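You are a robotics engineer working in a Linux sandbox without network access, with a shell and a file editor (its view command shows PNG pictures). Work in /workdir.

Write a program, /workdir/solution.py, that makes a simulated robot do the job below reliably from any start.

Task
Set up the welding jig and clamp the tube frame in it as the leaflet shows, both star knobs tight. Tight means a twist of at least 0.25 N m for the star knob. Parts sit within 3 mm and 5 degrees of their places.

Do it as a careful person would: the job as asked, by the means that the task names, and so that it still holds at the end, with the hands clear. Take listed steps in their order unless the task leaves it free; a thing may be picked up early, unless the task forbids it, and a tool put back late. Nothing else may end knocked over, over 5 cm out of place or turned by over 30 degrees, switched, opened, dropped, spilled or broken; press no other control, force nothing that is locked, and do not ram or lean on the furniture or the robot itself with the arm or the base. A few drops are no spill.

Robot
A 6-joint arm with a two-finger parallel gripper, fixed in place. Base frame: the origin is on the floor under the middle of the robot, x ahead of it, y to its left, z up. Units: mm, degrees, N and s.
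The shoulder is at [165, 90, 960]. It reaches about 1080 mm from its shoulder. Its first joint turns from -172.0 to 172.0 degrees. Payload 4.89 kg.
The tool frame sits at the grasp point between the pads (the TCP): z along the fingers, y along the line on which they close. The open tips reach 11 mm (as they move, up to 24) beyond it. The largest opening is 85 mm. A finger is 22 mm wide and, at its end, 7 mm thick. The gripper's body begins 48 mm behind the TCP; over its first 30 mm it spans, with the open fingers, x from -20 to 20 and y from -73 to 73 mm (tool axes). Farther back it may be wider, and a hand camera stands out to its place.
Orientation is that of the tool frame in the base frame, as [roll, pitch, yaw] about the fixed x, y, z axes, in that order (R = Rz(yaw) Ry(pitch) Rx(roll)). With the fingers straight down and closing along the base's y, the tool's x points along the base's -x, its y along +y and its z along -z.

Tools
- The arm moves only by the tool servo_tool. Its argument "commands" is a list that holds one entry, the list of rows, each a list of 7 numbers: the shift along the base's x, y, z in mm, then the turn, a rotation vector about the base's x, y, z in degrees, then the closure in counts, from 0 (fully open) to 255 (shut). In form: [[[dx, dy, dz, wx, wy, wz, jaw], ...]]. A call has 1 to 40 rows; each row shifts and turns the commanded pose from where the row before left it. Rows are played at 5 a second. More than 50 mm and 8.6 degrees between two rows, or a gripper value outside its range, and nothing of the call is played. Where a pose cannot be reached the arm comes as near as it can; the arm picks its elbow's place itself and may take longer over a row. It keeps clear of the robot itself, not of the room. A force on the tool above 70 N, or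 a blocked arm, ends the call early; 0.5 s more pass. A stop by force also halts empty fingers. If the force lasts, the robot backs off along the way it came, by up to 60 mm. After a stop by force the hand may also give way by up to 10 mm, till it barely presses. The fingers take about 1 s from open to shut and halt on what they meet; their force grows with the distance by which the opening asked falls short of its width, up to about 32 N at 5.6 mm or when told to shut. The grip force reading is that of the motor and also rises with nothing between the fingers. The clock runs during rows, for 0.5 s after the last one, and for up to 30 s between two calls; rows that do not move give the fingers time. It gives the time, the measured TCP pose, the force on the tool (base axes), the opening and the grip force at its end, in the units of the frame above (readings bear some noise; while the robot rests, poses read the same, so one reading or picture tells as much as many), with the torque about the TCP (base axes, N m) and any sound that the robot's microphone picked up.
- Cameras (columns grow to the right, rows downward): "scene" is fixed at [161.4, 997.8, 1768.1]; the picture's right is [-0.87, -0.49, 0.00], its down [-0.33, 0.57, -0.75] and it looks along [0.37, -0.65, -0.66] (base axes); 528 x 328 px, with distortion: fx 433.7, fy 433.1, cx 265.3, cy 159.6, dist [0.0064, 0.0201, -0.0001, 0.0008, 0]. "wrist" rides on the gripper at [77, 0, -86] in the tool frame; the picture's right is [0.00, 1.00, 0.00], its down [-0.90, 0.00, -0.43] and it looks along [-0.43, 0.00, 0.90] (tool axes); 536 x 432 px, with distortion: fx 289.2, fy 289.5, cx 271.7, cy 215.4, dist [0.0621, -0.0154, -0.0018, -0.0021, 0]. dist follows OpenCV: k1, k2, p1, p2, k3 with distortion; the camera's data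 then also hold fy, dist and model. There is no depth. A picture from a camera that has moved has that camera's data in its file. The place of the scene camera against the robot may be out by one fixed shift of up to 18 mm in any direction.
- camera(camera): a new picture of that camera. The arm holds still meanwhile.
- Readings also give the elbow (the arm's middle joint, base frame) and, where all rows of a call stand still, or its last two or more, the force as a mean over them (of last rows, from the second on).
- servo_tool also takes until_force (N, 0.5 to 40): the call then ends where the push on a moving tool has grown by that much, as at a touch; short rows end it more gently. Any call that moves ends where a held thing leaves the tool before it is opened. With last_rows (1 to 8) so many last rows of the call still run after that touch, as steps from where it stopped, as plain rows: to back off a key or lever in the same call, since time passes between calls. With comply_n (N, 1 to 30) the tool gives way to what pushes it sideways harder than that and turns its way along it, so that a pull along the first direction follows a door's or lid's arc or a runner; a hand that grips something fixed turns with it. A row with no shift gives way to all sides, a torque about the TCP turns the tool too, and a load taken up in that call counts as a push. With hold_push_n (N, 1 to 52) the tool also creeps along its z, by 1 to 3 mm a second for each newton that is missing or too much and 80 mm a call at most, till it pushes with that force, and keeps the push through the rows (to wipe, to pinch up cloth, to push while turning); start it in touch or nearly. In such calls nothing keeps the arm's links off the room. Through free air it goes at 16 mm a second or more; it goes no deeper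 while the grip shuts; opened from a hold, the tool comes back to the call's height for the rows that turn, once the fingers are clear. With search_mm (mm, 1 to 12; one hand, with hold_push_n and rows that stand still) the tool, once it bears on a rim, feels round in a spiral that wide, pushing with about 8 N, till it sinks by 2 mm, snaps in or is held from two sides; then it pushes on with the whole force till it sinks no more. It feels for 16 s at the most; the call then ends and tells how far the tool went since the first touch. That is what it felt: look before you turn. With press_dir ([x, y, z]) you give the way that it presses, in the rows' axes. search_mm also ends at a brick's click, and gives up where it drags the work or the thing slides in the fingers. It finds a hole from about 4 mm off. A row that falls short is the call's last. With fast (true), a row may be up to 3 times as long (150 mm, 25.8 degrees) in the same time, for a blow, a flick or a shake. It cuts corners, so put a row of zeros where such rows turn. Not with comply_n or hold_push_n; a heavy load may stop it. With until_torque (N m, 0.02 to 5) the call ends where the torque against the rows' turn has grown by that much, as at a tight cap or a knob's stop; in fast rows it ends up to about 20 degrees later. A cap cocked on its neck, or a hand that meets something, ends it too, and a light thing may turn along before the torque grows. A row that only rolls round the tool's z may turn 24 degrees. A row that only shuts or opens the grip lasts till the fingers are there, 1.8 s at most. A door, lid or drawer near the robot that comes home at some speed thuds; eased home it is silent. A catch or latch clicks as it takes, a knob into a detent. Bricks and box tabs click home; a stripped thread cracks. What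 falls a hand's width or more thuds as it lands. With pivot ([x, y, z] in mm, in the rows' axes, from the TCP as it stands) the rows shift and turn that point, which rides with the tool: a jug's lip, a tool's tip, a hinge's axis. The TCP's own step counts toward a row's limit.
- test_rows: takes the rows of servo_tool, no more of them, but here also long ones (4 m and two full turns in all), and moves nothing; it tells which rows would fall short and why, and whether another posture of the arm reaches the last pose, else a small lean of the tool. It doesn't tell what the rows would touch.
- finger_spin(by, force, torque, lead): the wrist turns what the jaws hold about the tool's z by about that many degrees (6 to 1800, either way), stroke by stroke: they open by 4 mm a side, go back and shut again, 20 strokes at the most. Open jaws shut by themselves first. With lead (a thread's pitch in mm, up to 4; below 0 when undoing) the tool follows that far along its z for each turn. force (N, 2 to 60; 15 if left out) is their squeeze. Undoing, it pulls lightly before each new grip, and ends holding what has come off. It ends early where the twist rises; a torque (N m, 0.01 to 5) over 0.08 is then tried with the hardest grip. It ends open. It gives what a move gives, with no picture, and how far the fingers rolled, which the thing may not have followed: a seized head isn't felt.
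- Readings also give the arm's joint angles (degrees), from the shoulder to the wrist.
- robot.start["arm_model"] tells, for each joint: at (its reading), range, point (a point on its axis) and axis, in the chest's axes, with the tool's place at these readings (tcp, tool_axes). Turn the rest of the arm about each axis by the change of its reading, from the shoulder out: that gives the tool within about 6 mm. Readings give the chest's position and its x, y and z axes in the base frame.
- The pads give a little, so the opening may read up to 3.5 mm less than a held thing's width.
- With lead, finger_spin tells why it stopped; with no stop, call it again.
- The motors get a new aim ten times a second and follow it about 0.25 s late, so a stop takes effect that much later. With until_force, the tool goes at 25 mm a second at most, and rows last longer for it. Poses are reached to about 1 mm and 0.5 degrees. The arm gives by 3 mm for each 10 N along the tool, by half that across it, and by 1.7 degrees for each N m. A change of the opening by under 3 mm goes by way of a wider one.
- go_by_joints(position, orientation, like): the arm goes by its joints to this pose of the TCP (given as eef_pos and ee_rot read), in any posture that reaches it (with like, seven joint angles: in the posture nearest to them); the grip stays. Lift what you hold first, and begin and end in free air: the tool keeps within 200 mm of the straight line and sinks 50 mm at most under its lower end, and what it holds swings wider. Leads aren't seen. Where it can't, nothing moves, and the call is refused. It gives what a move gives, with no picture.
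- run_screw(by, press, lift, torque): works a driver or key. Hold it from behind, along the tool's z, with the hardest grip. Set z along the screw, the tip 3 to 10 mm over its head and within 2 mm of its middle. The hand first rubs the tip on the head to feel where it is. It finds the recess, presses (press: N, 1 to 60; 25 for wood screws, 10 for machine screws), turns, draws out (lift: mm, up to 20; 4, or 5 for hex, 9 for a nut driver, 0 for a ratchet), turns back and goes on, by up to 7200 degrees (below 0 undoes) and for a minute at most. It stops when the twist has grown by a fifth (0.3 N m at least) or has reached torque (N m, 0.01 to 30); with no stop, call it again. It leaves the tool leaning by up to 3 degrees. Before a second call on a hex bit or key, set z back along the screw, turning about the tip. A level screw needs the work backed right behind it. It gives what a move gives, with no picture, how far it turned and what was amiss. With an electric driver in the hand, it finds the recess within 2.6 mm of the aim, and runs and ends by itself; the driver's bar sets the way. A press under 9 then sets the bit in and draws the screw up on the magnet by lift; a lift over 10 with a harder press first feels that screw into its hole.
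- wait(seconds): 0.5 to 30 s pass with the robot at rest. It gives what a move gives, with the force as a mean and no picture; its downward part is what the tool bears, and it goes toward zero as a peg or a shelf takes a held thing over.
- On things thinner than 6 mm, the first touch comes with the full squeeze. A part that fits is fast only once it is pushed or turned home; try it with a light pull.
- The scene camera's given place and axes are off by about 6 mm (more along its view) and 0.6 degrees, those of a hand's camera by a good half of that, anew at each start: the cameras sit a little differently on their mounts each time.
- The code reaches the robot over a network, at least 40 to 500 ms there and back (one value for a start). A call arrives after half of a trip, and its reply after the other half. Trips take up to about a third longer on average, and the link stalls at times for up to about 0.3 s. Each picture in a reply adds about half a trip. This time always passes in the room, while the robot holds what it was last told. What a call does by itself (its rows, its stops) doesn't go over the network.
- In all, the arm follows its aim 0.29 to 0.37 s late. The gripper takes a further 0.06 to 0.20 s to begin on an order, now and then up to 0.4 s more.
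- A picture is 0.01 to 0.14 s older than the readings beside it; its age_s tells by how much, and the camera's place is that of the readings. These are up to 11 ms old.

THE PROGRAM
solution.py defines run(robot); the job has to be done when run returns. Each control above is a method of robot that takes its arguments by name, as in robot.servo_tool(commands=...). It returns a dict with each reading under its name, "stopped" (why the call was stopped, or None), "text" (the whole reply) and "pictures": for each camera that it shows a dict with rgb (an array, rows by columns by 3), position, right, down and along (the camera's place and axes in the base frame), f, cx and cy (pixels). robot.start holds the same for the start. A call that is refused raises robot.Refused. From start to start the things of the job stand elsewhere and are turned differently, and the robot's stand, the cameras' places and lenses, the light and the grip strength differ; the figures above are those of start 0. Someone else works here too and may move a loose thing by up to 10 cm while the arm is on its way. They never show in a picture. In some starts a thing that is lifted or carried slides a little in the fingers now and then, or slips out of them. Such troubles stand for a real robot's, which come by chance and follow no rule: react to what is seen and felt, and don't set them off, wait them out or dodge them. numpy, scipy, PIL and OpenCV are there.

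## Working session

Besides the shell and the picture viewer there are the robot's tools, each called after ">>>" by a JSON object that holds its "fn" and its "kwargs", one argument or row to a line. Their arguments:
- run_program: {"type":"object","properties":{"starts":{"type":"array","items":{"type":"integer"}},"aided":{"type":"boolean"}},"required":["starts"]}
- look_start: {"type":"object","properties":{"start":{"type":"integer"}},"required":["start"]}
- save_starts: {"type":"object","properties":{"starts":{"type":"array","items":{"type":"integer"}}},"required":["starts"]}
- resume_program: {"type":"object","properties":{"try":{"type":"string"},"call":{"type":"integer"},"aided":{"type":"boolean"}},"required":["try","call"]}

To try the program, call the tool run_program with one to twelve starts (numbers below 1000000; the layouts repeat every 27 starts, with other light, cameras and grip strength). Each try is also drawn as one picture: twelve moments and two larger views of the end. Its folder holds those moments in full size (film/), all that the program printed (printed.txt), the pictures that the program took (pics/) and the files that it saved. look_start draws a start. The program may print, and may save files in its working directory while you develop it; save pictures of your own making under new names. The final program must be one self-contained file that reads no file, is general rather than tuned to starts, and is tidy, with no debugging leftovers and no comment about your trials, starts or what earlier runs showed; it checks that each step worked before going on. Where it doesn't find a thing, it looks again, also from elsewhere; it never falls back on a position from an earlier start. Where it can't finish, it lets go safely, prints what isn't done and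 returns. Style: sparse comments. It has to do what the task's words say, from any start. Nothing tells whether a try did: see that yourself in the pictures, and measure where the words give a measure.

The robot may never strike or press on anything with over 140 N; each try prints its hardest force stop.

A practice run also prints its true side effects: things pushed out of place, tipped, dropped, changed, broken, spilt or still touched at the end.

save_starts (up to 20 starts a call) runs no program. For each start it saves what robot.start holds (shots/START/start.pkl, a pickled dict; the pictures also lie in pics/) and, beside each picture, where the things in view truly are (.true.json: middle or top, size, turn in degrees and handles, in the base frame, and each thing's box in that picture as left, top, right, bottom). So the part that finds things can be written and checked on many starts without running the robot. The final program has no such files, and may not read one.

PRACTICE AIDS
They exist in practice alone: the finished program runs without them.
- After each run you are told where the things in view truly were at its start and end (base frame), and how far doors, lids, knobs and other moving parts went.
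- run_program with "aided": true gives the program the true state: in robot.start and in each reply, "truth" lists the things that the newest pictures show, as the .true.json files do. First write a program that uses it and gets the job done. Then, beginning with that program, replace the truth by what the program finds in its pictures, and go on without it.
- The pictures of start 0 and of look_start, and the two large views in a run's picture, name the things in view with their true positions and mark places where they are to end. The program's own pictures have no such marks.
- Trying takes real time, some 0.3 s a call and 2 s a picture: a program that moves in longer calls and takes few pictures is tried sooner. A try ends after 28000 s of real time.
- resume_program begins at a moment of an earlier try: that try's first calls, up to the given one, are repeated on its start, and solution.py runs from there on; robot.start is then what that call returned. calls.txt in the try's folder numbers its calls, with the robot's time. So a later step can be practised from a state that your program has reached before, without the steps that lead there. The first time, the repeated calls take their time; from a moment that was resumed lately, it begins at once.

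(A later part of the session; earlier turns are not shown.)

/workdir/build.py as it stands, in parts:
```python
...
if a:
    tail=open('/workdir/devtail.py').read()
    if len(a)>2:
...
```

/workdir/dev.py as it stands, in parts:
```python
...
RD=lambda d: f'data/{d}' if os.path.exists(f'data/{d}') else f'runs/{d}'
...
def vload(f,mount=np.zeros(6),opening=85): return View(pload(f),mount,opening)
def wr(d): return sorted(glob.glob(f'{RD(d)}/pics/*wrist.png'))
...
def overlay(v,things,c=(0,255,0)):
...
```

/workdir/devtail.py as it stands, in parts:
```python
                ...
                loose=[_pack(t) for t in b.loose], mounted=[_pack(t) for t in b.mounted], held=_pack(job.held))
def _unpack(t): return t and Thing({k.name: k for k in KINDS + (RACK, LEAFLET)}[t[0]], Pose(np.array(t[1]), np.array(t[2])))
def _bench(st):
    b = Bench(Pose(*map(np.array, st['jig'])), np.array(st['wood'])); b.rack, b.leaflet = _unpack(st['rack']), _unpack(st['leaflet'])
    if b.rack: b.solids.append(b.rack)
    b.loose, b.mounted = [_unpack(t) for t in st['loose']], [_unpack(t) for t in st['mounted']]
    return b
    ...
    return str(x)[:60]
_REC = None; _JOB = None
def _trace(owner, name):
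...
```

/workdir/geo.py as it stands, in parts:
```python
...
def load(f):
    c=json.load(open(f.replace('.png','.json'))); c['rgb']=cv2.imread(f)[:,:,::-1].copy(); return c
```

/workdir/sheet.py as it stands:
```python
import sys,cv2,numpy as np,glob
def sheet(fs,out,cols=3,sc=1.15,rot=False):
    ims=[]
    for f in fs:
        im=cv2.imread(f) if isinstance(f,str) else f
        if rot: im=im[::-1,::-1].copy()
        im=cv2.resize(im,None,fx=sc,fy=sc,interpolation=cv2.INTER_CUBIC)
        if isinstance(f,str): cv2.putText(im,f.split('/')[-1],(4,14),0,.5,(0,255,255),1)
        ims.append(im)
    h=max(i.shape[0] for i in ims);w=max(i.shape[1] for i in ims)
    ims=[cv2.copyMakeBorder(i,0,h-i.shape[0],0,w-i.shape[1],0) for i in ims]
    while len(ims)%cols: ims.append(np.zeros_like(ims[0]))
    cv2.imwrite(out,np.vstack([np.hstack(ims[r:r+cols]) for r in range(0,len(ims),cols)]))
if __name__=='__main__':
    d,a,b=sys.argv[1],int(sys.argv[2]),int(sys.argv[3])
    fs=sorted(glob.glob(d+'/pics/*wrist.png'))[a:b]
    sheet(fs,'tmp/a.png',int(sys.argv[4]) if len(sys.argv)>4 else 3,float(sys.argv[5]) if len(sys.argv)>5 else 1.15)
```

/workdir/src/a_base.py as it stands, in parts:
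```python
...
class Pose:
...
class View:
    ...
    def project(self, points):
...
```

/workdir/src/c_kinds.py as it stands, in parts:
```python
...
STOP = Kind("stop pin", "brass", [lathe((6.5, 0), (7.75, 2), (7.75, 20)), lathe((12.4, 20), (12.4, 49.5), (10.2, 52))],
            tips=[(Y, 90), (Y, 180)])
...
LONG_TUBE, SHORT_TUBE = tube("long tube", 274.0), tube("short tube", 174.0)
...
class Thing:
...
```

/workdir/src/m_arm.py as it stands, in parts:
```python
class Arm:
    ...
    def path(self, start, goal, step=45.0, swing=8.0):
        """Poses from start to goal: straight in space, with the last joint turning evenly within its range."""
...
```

View /workdir/runs/011_start1/film.png

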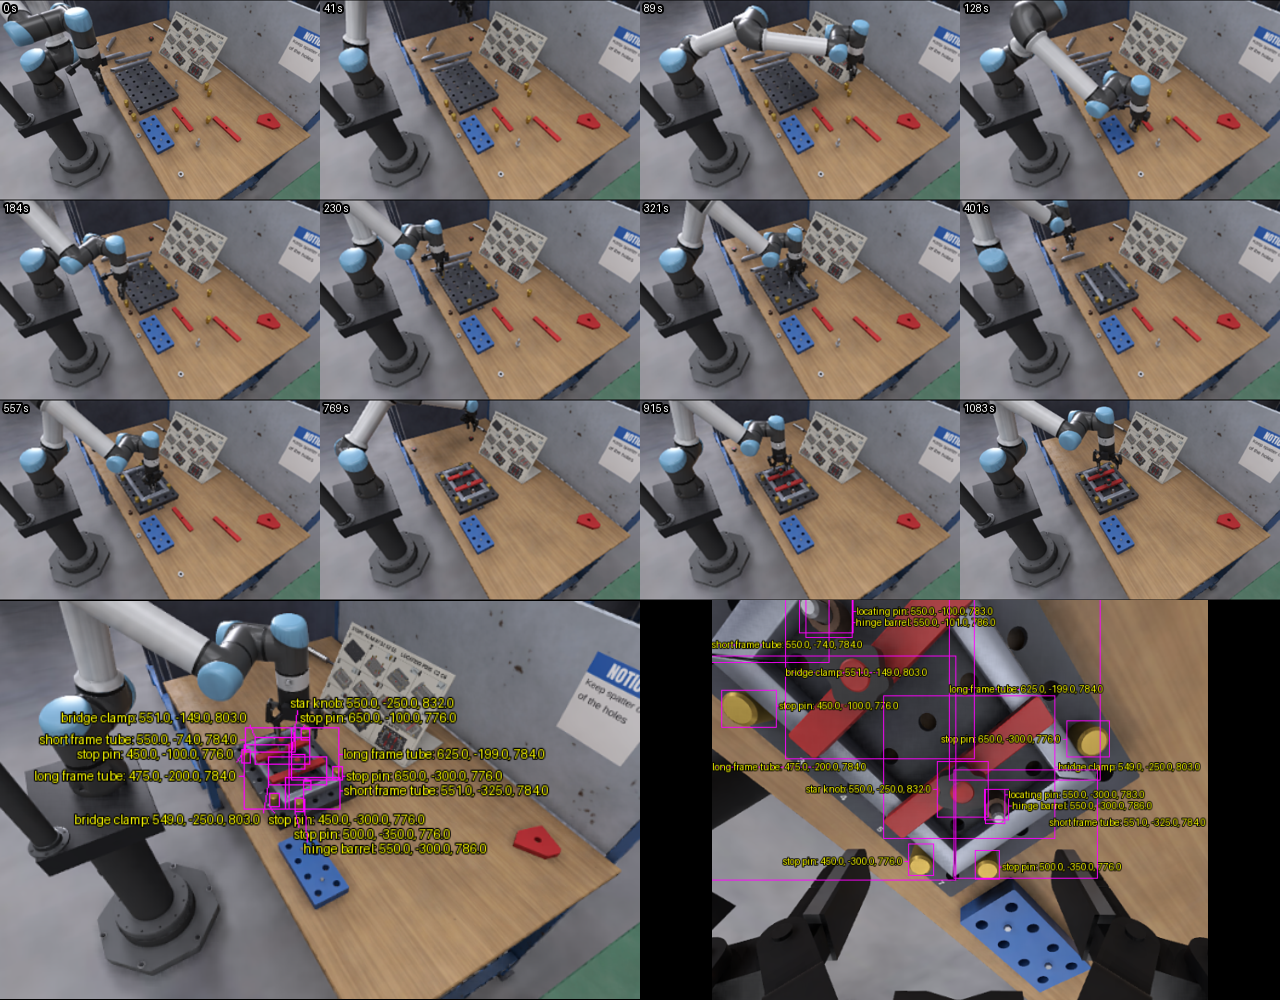

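View /workdir/runs/011_start0/film.png

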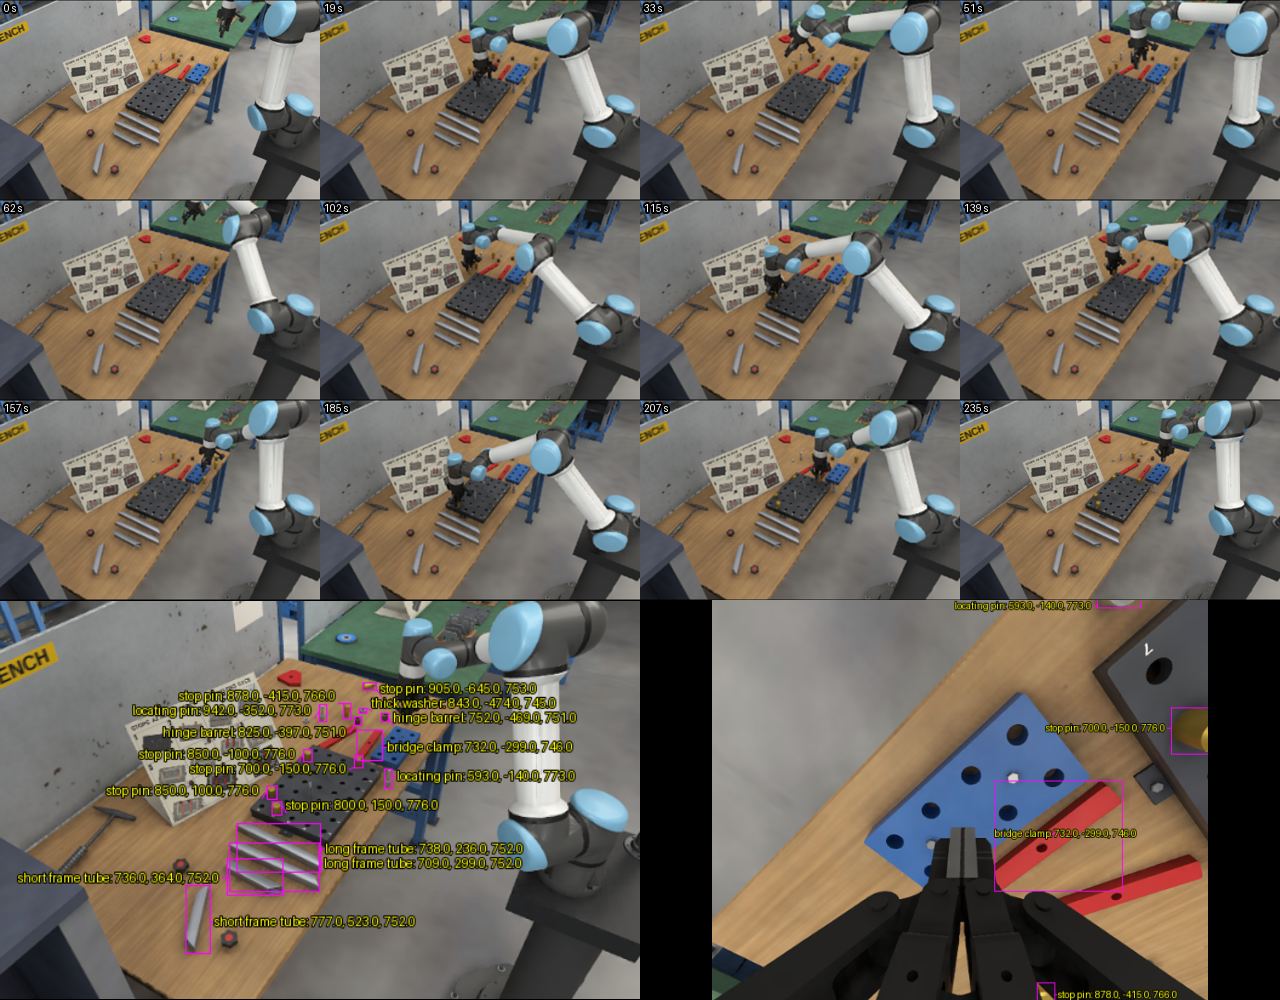

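```bash
cd /workdir && grep -n "lower\|search_mm\|finge n" runs/011_start1/log.txt | grep -v "> lower" | cut -c1-900 | head -60; tail -5 runs/011_start0/calls.txt | cut -c1-300; ls runs/011_start0 runs/011_start0/film
```

```text
73:59 < lower -0.70
109:80 < lower -1.90
145:101 < lower -1.40
182:123 < lower -0.70
216:142 < lower -1.10
252:163 < lower -2.10
292:186 < lower -0.30
352:225 < lower 0.20
406:258 < lower 0.10
456:287 < lower -0.10
510:322 < lower -1.11
540:337 < lower -0.40
574:356 < lower -1.10
606:373 < lower -0.91
645:395 < lower 14.50
646:396 servo n3 d[0.0, 0.0, 0.0] j253 hold_push_n=10 search_mm=4 press_dir=[0, 0, -1] -> t660 [550.4, -149.4, 822.2] [179.9, -0.1, 179.7] F[0.3, -0.3, -3.3] M[0.01, -0.01, 0.01] o24.6 stopped in row 3: it sank and bears again, or is held from two sides; the commanded pose is now the measured one "time: 659.8\neef_pos: [550.4, -149.4, 822.2]\nee_rot: [179.9, -0.1, 179.7]\nforce: [0.3, -0.3, -3.3]\nmean force: [-1.46, -0.32, 1.84]\nmoment: [0.01, -0.01, 0.01]\nopening: 24.6\ngrip_force: 25.9\njoint angles: [-32.1, 19.2, 0.0, 120.1, 139.1, 90.0, -31.8]\nelbow: [181.4, -70.8, 1362.2]\njoints allow a turn about the tool's z of: [200.0, -140.0]\nthe tool went since the first touch: [0.8, -0.2, -14.4]\nchest position: [0.0, -0.1, 959.8]\nchest axes: [[1.0, 0.0, -0.0001], [0.0, 1.0, 0.0], [0.0001, 0.0, 1.0]]\nstopped in row 3: it sank and bears again, or is held from two sides; the commanded po
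685:418 < lower 0.22
721:439 < lower -0.10
753:456 < lower 0.10
787:475 < lower 7.60
789:476 finge n0 d[0.0, 0.0, 0.0] j0 by=1800 force=15 torque=0.45 lead=1.5 -> t853 [550.0, -150.0, 857.6] [179.9, -0.3, 0.0] F[1.0, 0.1, -0.3] M[0.0, 0.01, -0.03] o54.0  'time: 852.6\neef_pos: [550.0, -150.0, 857.6]\nee_rot: [179.9, -0.3, 0.0]\nforce: [1.0, 0.1, -0.3]\nmean force: [0.01, -0.03, 0.02]\nmoment: [0.0, 0.01, -0.03]\nopening: 54.0\ngrip_force: 0.1\njoint angles: [-32.2, 15.0, 0.0, 118.8, 134.1, 89.9, 147.8]\nelbow: [154.4, -51.5, 1368.8]\nchest position: [-0.1, -0.1, 959.8]\nchest axes: [[1.0, 0.0, 0.0], [0.0, 1.0, 0.0], [0.0, 0.0, 1.0]]\nfingers rolled: 1050.0\nstrokes: 7'
790:477 finge n0 d[0.0, 0.0, 0.0] j0 by=1800 force=15 torque=0.45 lead=1.5 -> t915 [550.3, -150.1, 856.4] [-179.9, -0.1, 67.6] F[0.6, -0.2, 0.0] M[-0.04, -0.03, 0.03] o54.4 the twist at the wrist rose to the torque asked for 'time: 915.0\neef_pos: [550.3, -150.1, 856.4]\nee_rot: [-179.9, -0.1, 67.6]\nforce: [0.6, -0.2, 0.0]\nmean force: [-0.12, -0.05, 0.07]\nmoment: [-0.04, -0.03, 0.03]\nopening: 54.4\ngrip_force: 0.0\njoint angles: [-32.2, 15.3, 0.0, 118.5, 133.7, 89.9, 80.2]\nelbow: [159.1, -51.8, 1369.2]\nchest position: [-0.1, -0.1, 959.8]\nchest axes: [[1.0, 0.0, 0.0], [0.0, 1.0, 0.0], [0.0, 0.0, 1.0]]\nfingers rolled: 667.0\nstrokes: 6\nstopped: the twist at the wrist rose to the torque asked for'
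827:499 < lower 7.60
829:500 finge n0 d[0.0, 0.0, 0.0] j0 by=1800 force=15 torque=0.45 lead=1.5 -> t1017 [549.8, -250.0, 858.1] [-179.4, -0.3, -14.6] F[-0.7, 0.3, -0.4] M[0.0, 0.01, 0.02] o54.1  'time: 1016.9\neef_pos: [549.8, -250.0, 858.1]\nee_rot: [-179.4, -0.3, -14.6]\nforce: [-0.7, 0.3, -0.4]\nmean force: [-0.01, 0.12, -0.08]\nmoment: [0.0, 0.01, 0.02]\nopening: 54.1\ngrip_force: 0.2\njoint angles: [-41.5, 19.2, 0.0, 112.5, 131.8, 89.3, 153.2]\nelbow: [169.1, -84.2, 1361.9]\nchest position: [-0.1, -0.1, 959.8]\nchest axes: [[1.0, 0.0, 0.0], [0.0, 1.0, 0.0], [0.0, 0.0, 1.0]]\nfingers rolled: 1050.0\nstrokes: 7'
830:501 finge n0 d[0.0, 0.0, 0.0] j0 by=1800 force=15 torque=0.45 lead=1.5 -> t1079 [550.1, -250.0, 856.6] [180.0, -0.4, 49.7] F[0.9, -0.6, -0.1] M[-0.01, -0.01, 0.01] o54.4 the twist at the wrist rose to the torque asked for 'time: 1078.8\neef_pos: [550.1, -250.0, 856.6]\nee_rot: [180.0, -0.4, 49.7]\nforce: [0.9, -0.6, -0.1]\nmean force: [0.21, 0.23, -0.1]\nmoment: [-0.01, -0.01, 0.01]\nopening: 54.4\ngrip_force: 0.0\njoint angles: [-41.3, 19.5, 0.0, 112.4, 131.9, 89.6, 89.0]\nelbow: [170.6, -89.2, 1360.2]\nchest position: [-0.1, -0.1, 959.8]\nchest axes: [[1.0, 0.0, 0.0], [0.0, 1.0, 0.0], [0.0, 0.0, 1.0]]\nfingers rolled: 667.0\nstrokes: 6\nstopped: the twist at the wrist rose to the torque asked for'
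133 228.0 s servo_tool
134 229.2 s servo_tool
135 230.3 s servo_tool
136 232.1 s servo_tool
137 234.7 s servo_tool
runs/011_start0:
calls.txt
film
film.png
log.txt
pics
printed.txt
rec.pkl
solution.py

runs/011_start0/film:
00_0s.png
01_19s.png
02_33s.png
03_51s.png
04_62s.png
05_102s.png
06_115s.png
07_139s.png
08_157s.png
09_185s.png
10_207s.png
11_235s.png
```

```bash
cd /workdir && cat >> dev.py <<'E'
_t=open('/workdir/devtail.py').read()
exec(_t[_t.index('def _unpack'):_t.index('_REC = None')])
def rec(d): return pickle.load(open(f'{RD(d)}/rec.pkl','rb'))
def looks(d,tag=None):
    """(call, view, bench, held, state, stack) of each look after the survey"""
    R=rec(d)
    for n,st,stack in R['notes']:
        if tag and not any(t in stack for t in tag.split('|')): continue
        f=f'{RD(d)}/pics/{n:03d}_wrist.png'
        if os.path.exists(f): yield n,vload(f,np.array(st['mount']),st['opening']),_bench(st),_unpack(st['held']),st,stack
def crop(im,c,w,h):
    x,y=int(np.clip(c[0]-w//2,0,im.shape[1]-w)),int(np.clip(c[1]-h//2,0,im.shape[0]-h)); return im[y:y+h,x:x+w].copy()
def label(im,s): cv2.putText(im,s,(4,16),0,.55,(0,255,255),1,cv2.LINE_AA); return im
E
python - <<'E'
from dev import *
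ims=[]
for n,v,B,held,st,stack in looks('011_start1','check_hold'):
    t=Thing(held.kind,Pose(*st['pose'])@held.pose)
    if held.kind is STOP and len(ims)>1: continue
    ims.append(label(crop(overlay(v,[t]),(544,470),380,480),str(n)))
sheet(ims,'tmp/a.png',6,0.8)
E
```

```text
(no output)
```

View /workdir/tmp/a.png

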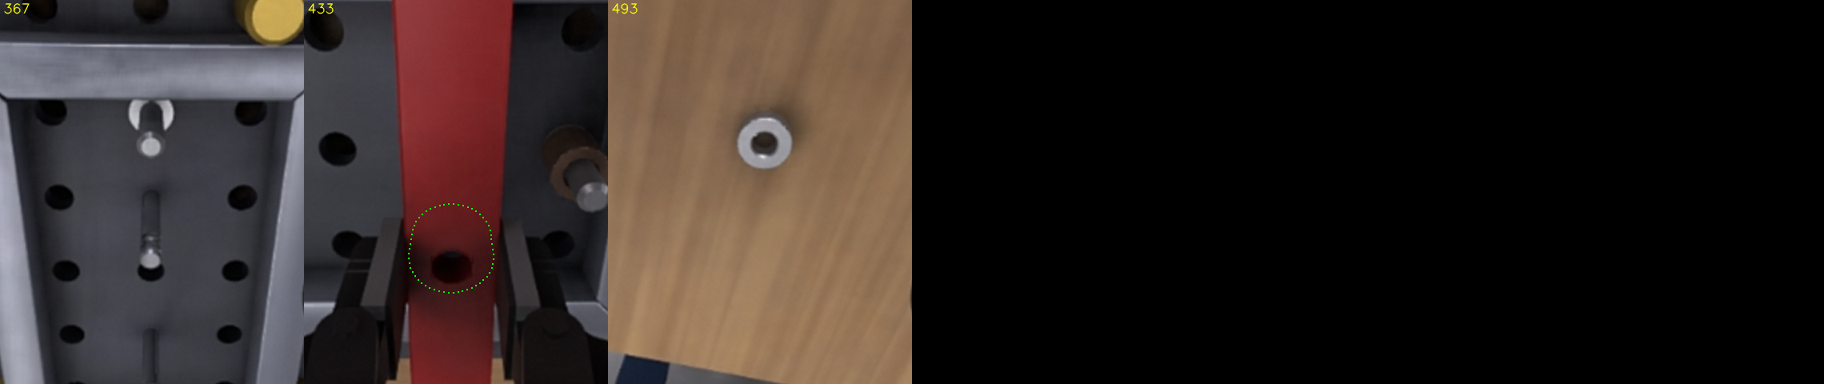

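```bash
cd /workdir && ls runs/011_start1/pics | grep png | wc -l; ls runs/011_start1/pics | grep png | sed -n '1,8p;85,200p' | tr '\n' ' '; grep -c cam runs/011_start1/calls.txt; head -8 runs/011_start1/calls.txt; grep " cam" runs/011_start1/log.txt | tail -3; tail -3 runs/011_start1/calls.txt; cat runs/011_start1/pics/002_wrist.json
```

```text
92
000_scene.png 000_wrist.png 002_wrist.png 005_wrist.png 007_wrist.png 010_wrist.png 012_wrist.png 015_wrist.png 500_wrist.png 507_wrist.png 510_wrist.png 517_wrist.png 531_wrist.png 534_wrist.png 543_wrist.png 557_wrist.png 90
1 3.1 s servo_tool
2 3.2 s camera
3 6.5 s servo_tool
4 6.6 s camera
5 8.8 s servo_tool
6 8.9 s camera
7 14.4 s servo_tool
8 14.5 s camera
484 cam
493 cam
505 cam
503 1081.2 s servo_tool
504 1082.7 s servo_tool
505 1082.9 s camera
{"position": [583.9, 0.1, 1238.2], "right": [-0.0015, 1.0, 0.0015], "down": [0.9046, 0.0007, 0.4264], "along": [0.4264, 0.0021, -0.9045], "f": 289.2, "cx": 271.7, "cy": 215.4, "fy": 289.5, "dist": [0.0621, -0.0154, -0.0018, -0.0021, 0], "model": "radial", "age_s": 0.021}
```

```bash
cd /workdir && python - <<'E'
s=open('dev.py').read()
s=s.replace('''    for n,st,stack in R['notes']:
''','''    cams=[R['n0']+i+1 for i,c in enumerate(R['calls']) if c[0]=='camera']; files=wr(d)[-len(cams):]
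    for n,st,stack in R['notes']:
''').replace('''        f=f'{RD(d)}/pics/{n:03d}_wrist.png'
        if os.path.exists(f): yield''','''        f=files[cams.index(n)] if n in cams else ''
        if os.path.exists(f): yield''')
open('dev.py','w').write(s)
E
python - <<'E'
from dev import *
ims=[]
for n,v,B,held,st,stack in looks('011_start1','check_hold'):
    t=Thing(held.kind,Pose(*st['pose'])@held.pose)
    if held.kind is STOP and len(ims)>1: continue
    ims.append(label(crop(overlay(v,[t]),(544,500),340,400),str(n)))
sheet(ims,'tmp/a.png',6,0.9)
E
```

```text
(no output)
```

View /workdir/tmp/a.png

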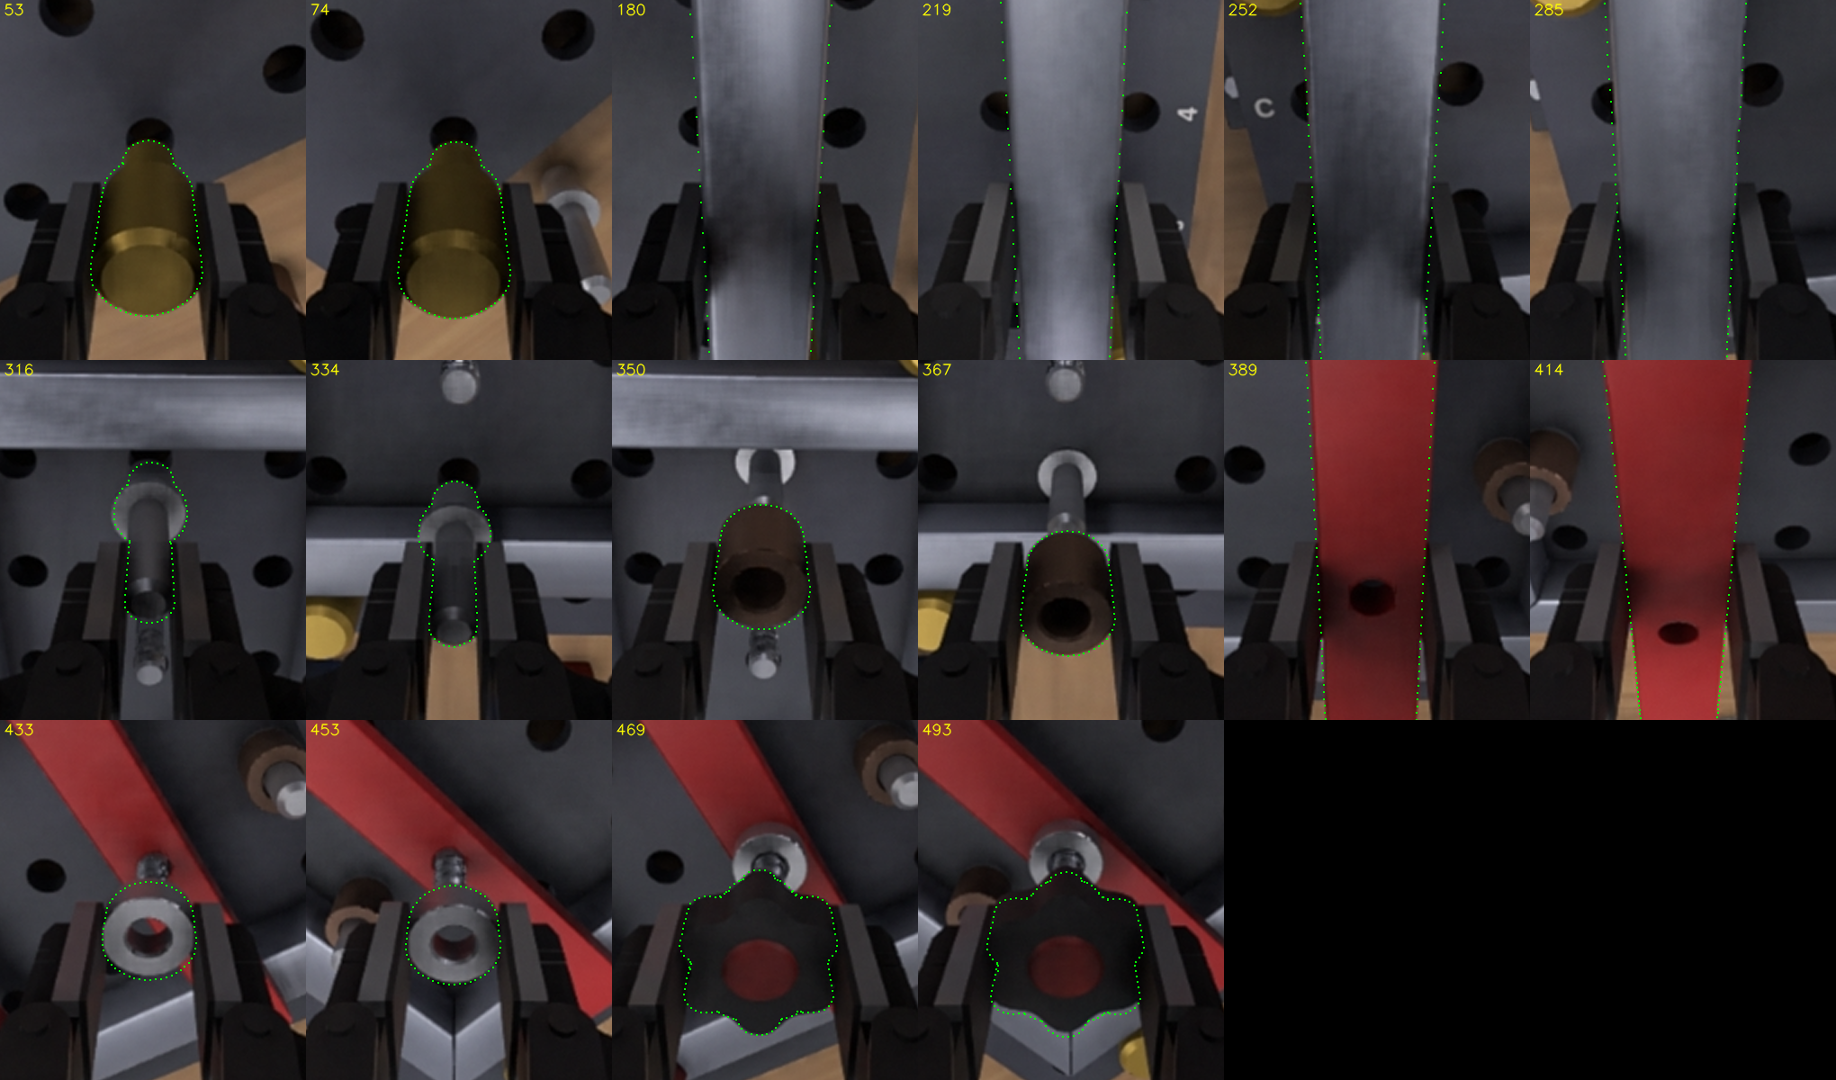

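```bash
cd /workdir && python - <<'E'
from dev import *
ims=[]
for n,v,B,held,st,stack in looks('011_start1'):
    if stack[-2] not in ('mount','nudge'): continue
    t=B.mounted[-1]
    if n in (62,83,104,126,145,166,228,342,376,442,484): continue
    im=overlay(v,[t])
    ims.append(label(cv2.resize(im,None,fx=.5,fy=.5,interpolation=cv2.INTER_AREA)[:,100:440].copy() if t.kind.long else crop(im,v.project(t.centre)*2,340,432),str(n)))
print(len(ims))
sheet(ims[:18],'tmp/a.png',6,0.9)
E
```

```text
Traceback (most recent call last):
  File "<stdin>", line 5, in <module>
IndexError: list index out of range
```

View /workdir/tmp/a.png

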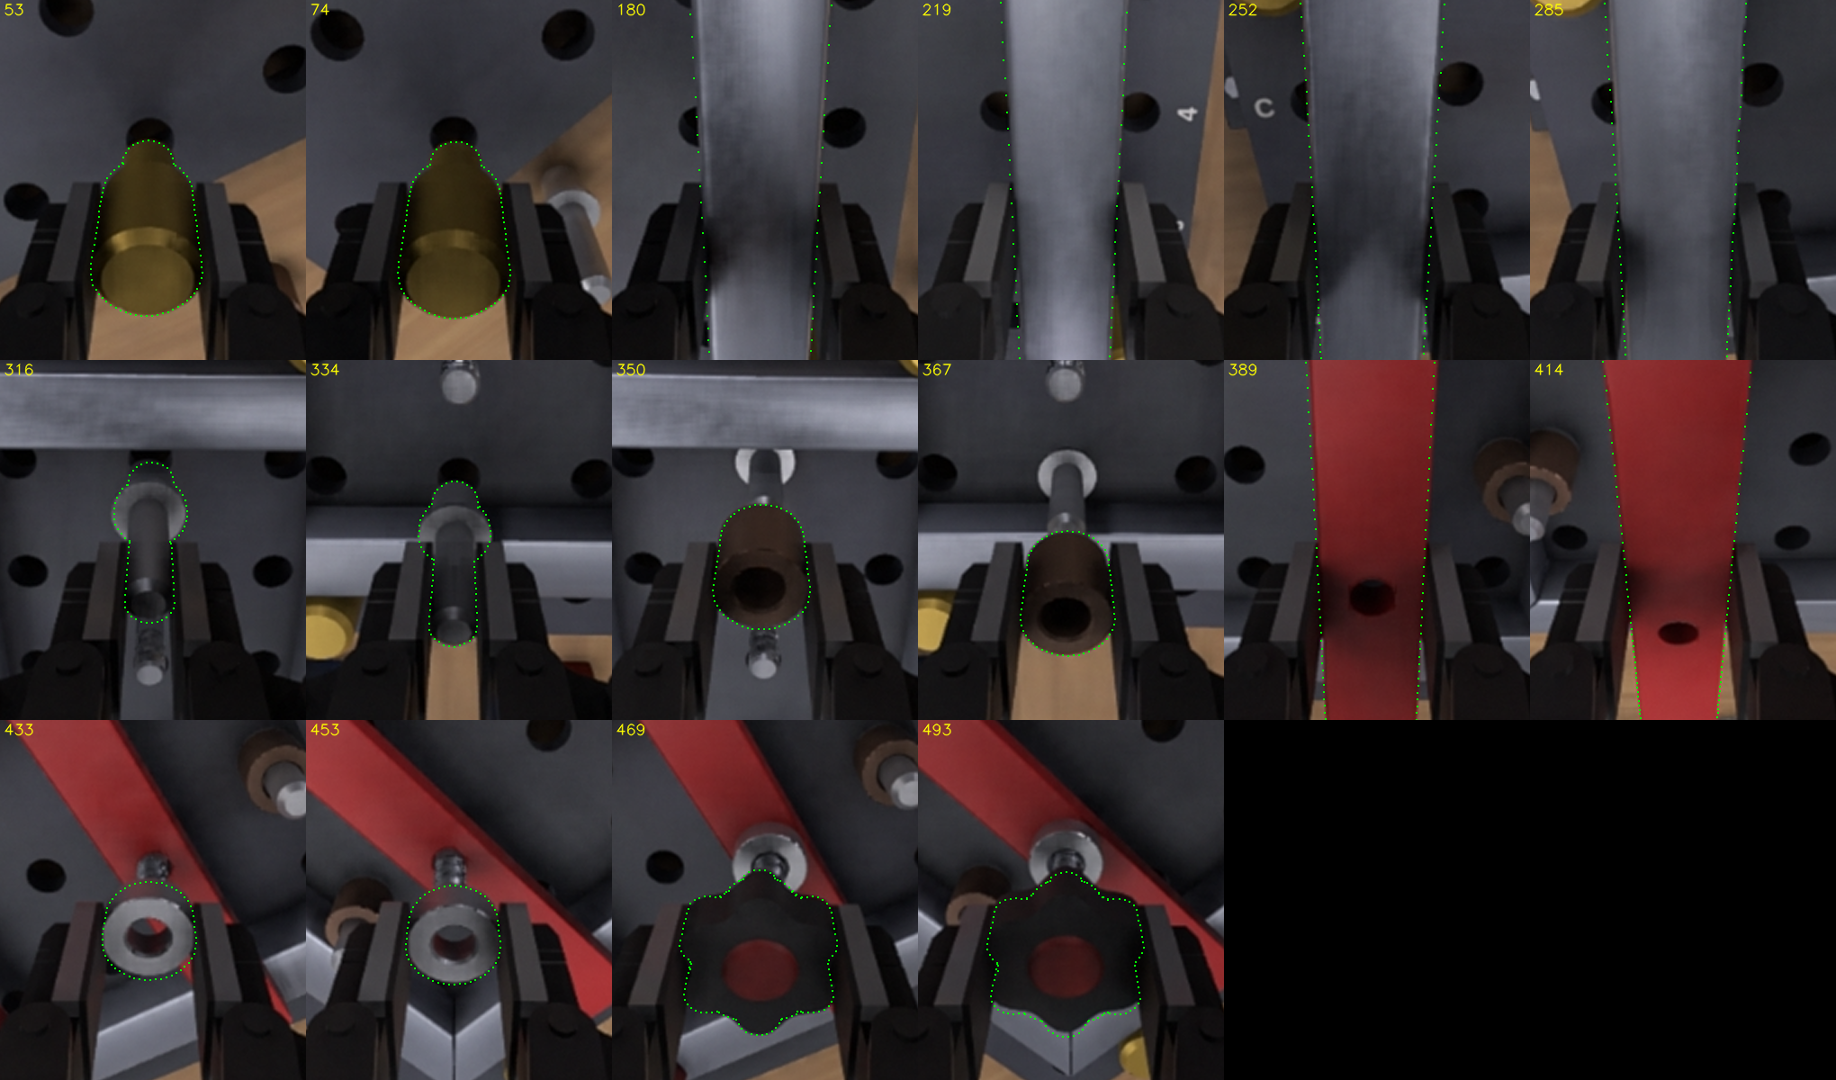

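```bash
cd /workdir && rm tmp/a.png; python - <<'E'
from dev import *
ims=[];seen={}
for n,v,B,held,st,stack in looks('011_start1'):
    if stack[-1] not in ('mount','nudge'): continue
    t=B.mounted[-1]; k=(t.kind.name,stack[-1]); seen[k]=seen.get(k,0)+1
    if seen[k]>(2 if t.kind is SHORT_TUBE else 1): continue
    im=overlay(v,[t])
    ims.append(label(cv2.resize(im,None,fx=.5,fy=.5,interpolation=cv2.INTER_AREA)[:,100:440].copy() if t.kind.long else crop(im,v.project(t.centre)*2,340,432),str(n)))
print(len(ims))
sheet(ims[:18],'tmp/a.png',6,0.9)
E
```

```text
12
```

View /workdir/tmp/a.png

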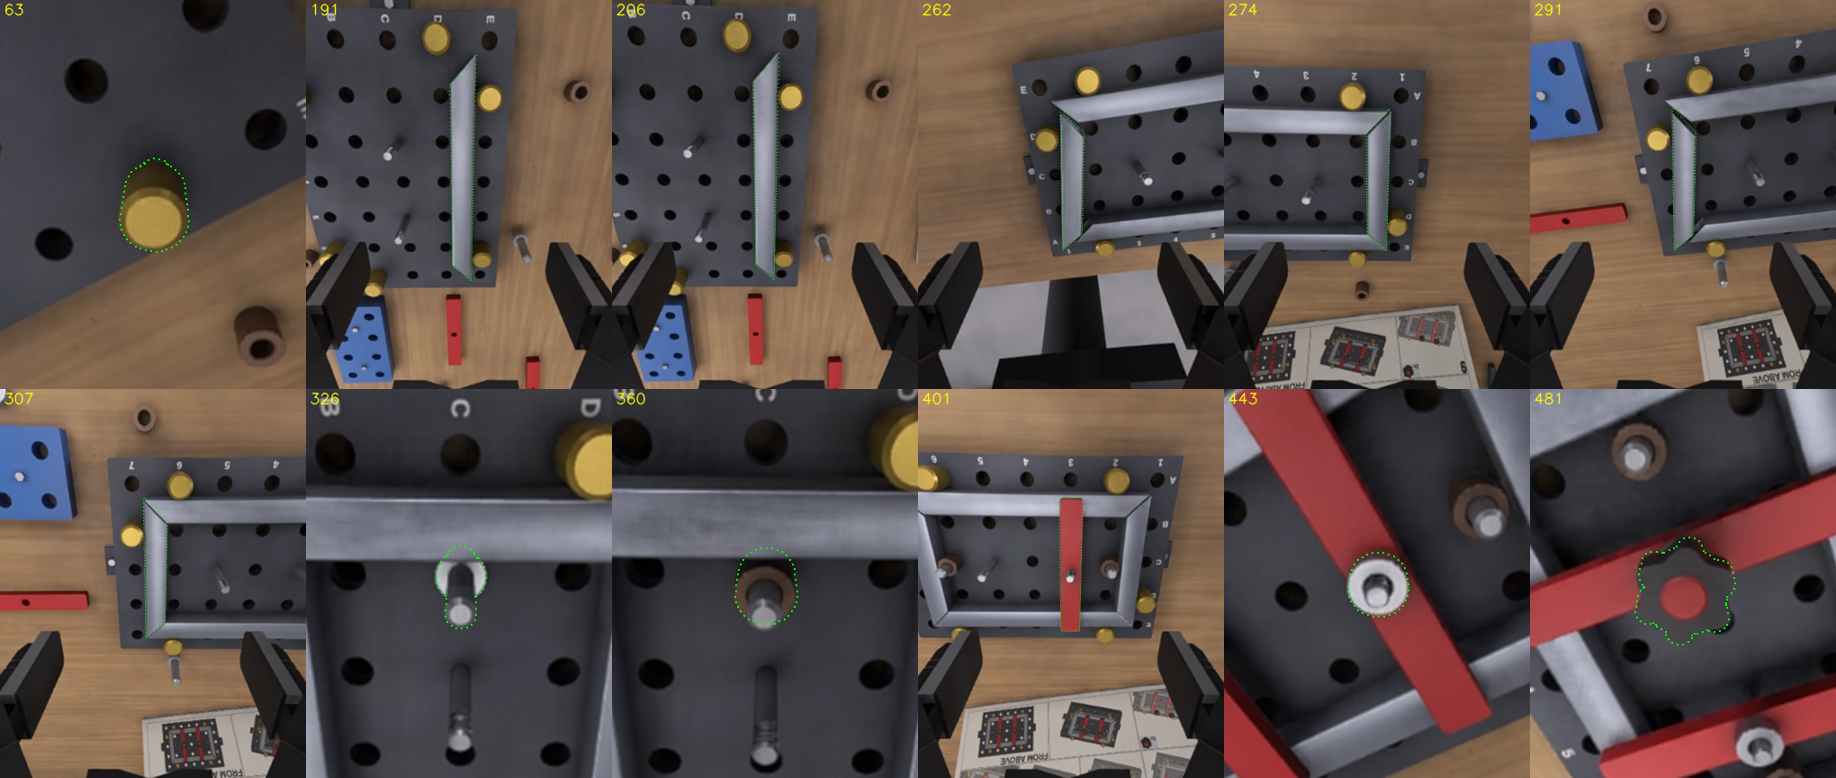

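```bash
cd /workdir && cat > t11.py <<'E'
from dev import *
import sys
R=rec(sys.argv[1]); cmd=np.array(R['start']['eef_pos'],float); prev=cmd.copy(); rows=[]
for i,(name,k,r) in enumerate(R['calls']):
    if name=='camera': continue
    p=np.array(r['eef_pos'],float); d=np.zeros(3); n=0; last=0
    if 'commands' in k: a=np.array(k['commands'][0]); d=a[:,:3].sum(0); n=len(a); last=np.linalg.norm(a[-1,:3])
    cmd=cmd+d
    if r['stopped'] or name=='finger_spin': cmd=p.copy()
    rows.append((i+1,n,last,np.linalg.norm(d),*(p-cmd),*(p-prev-d))); prev=p
rows=np.array(rows)
for r in rows[int(sys.argv[2]):int(sys.argv[3])]: print(int(r[0]),int(r[1]),'last',round(r[2]),'len',round(r[3]),'vs cmd',r[4:7].round(1),'vs prev',r[7:].round(1))
for lo,hi in ((0,.01),(.01,2),(2,12),(12,60)):
    m=(rows[:,2]>=lo)&(rows[:,2]<hi); print(lo,hi,m.sum(),'cmd',rows[m,4:7].mean(0).round(2),rows[m,4:7].std(0).round(2),'prev',rows[m,7:].std(0).round(2))
E
python t11.py 011_start1 95 135
```

```text
128 10 last 4 len 320 vs cmd [ 3.   0.7 -1.2] vs prev [ 1.9  0.8 -0.4]
130 3 last 0 len 1 vs cmd [ 2.6  0.5 -1.9] vs prev [-0.4 -0.2 -0.7]
131 15 last 5 len 75 vs cmd [ 0.7 -0.8 -2.6] vs prev [-1.9 -1.3 -0.7]
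132 2 last 0 len 2 vs cmd [ 0.9 -0.6 -2.6] vs prev [0.2 0.1 0. ]
133 2 last 0 len 0 vs cmd [ 1.2 -0.4 -2.5] vs prev [0.2 0.2 0. ]
134 2 last 0 len 0 vs cmd [ 1.2 -0.5 -2.4] vs prev [ 0.  -0.1  0.1]
135 18 last 29 len 558 vs cmd [ 2.3  0.4 -2. ] vs prev [1.2 0.9 0.4]
137 2 last 7 len 13 vs cmd [ 1.  -0.6 -1.9] vs prev [-1.3 -1.   0.1]
138 2 last 0 len 1 vs cmd [ 1.7 -0.7 -2.4] vs prev [ 0.7 -0.1 -0.5]
139 2 last 0 len 1 vs cmd [ 1.4 -0.5 -2.4] vs prev [-0.3  0.2 -0. ]
140 2 last 0 len 0 vs cmd [ 1.1 -0.3 -2.4] vs prev [-0.3  0.2 -0. ]
141 2 last 0 len 0 vs cmd [ 0.8 -0.1 -2.4] vs prev [-0.3  0.2 -0. ]
142 10 last 2 len 23 vs cmd [ 0.7 -0.5 -2.5] vs prev [-0.2 -0.5 -0.1]
143 2 last 0 len 0 vs cmd [ 0.7 -0.5 -2.4] vs prev [0.  0.  0.1]
144 2 last 38 len 75 vs cmd [-0.4 -0.2 -4.3] vs prev [-1.   0.3 -1.9]
145 1 last 5 len 5 vs cmd [-0.3  0.1 -3.9] vs prev [0.1 0.3 0.4]
147 14 last 4 len 518 vs cmd [-0.2  0.1 -1.1] vs prev [0.1 0.  2.8]
149 3 last 0 len 1 vs cmd [ 0.4  0.1 -1.5] vs prev [ 0.6 -0.  -0.4]
150 16 last 5 len 75 vs cmd [ 1.4 -0.5 -2.9] vs prev [ 1.  -0.6 -1.4]
151 2 last 0 len 2 vs cmd [ 0.4 -1.  -2.6] vs prev [-1.  -0.5  0.2]
152 2 last 0 len 1 vs cmd [-0.1 -0.4 -2.6] vs prev [-0.5  0.6  0. ]
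153 2 last 0 len 1 vs cmd [ 0.6 -0.6 -1.6] vs prev [ 0.7 -0.2  0.9]
154 2 last 0 len 1 vs cmd [ 0.1 -0.3 -1.6] vs prev [-0.4  0.3  0. ]
155 2 last 0 len 0 vs cmd [ 0.1 -0.3 -1.5] vs prev [0.  0.  0.1]
156 15 last 29 len 414 vs cmd [ 1.3  1.  -0.3] vs prev [1.1 1.4 1.2]
158 2 last 7 len 14 vs cmd [ 1.4  0.7 -1.8] vs prev [ 0.1 -0.3 -1.6]
159 2 last 0 len 1 vs cmd [ 0.8  0.8 -0.7] vs prev [-0.6  0.1  1.1]
160 2 last 0 len 1 vs cmd [ 1.4  0.4 -1.3] vs prev [ 0.6 -0.4 -0.6]
161 2 last 0 len 1 vs cmd [ 0.8  0.5 -1.3] vs prev [-0.6  0.1 -0. ]
162 2 last 0 len 1 vs cmd [ 0.1  0.5 -1.7] vs prev [-0.6 -0.  -0.4]
163 10 last 2 len 23 vs cmd [ 0.6  0.1 -2.8] vs prev [ 0.5 -0.4 -1.1]
164 2 last 0 len 0 vs cmd [ 0.5  0.1 -2.8] vs prev [-0.1  0.   0. ]
165 2 last 37 len 74 vs cmd [-0.1 -0.3 -2.4] vs prev [-0.7 -0.4  0.5]
166 1 last 5 len 5 vs cmd [ 0.8  0.3 -2.3] vs prev [0.9 0.6 0.1]
168 12 last 0 len 417 vs cmd [ 1.2  2.1 -3. ] vs prev [ 0.4  1.8 -0.7]
170 5 last 26 len 117 vs cmd [ 1.8 -1.4 -2. ] vs prev [ 0.6 -3.5  1. ]
172 3 last 0 len 3 vs cmd [ 1.5 -1.3 -2.1] vs prev [-0.3  0.1 -0.1]
173 16 last 5 len 75 vs cmd [ 2.  -1.3 -2.6] vs prev [ 0.5  0.  -0.6]
174 2 last 0 len 1 vs cmd [ 0.9 -2.1 -2.3] vs prev [-1.2 -0.8  0.3]
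175 2 last 0 len 1 vs cmd [ 1.1 -1.2 -2.3] vs prev [ 0.2  0.9 -0.1]
0 0.01 240 cmd [ 1.31  0.48 -0.64] [1.21 1.4  1.03] prev [0.51 0.54 1.12]
0.01 2 5 cmd [ 1.13  0.68 -0.36] [1.17 1.05 0.69] prev [0.36 0.43 0.39]
2 12 95 cmd [ 1.26  0.52 -0.69] [1.21 1.38 1.08] prev [0.77 0.8  2.14]
12 60 75 cmd [ 1.2   0.63 -0.68] [1.38 1.35 1.24] prev [1.19 1.15 1.2 ]
```

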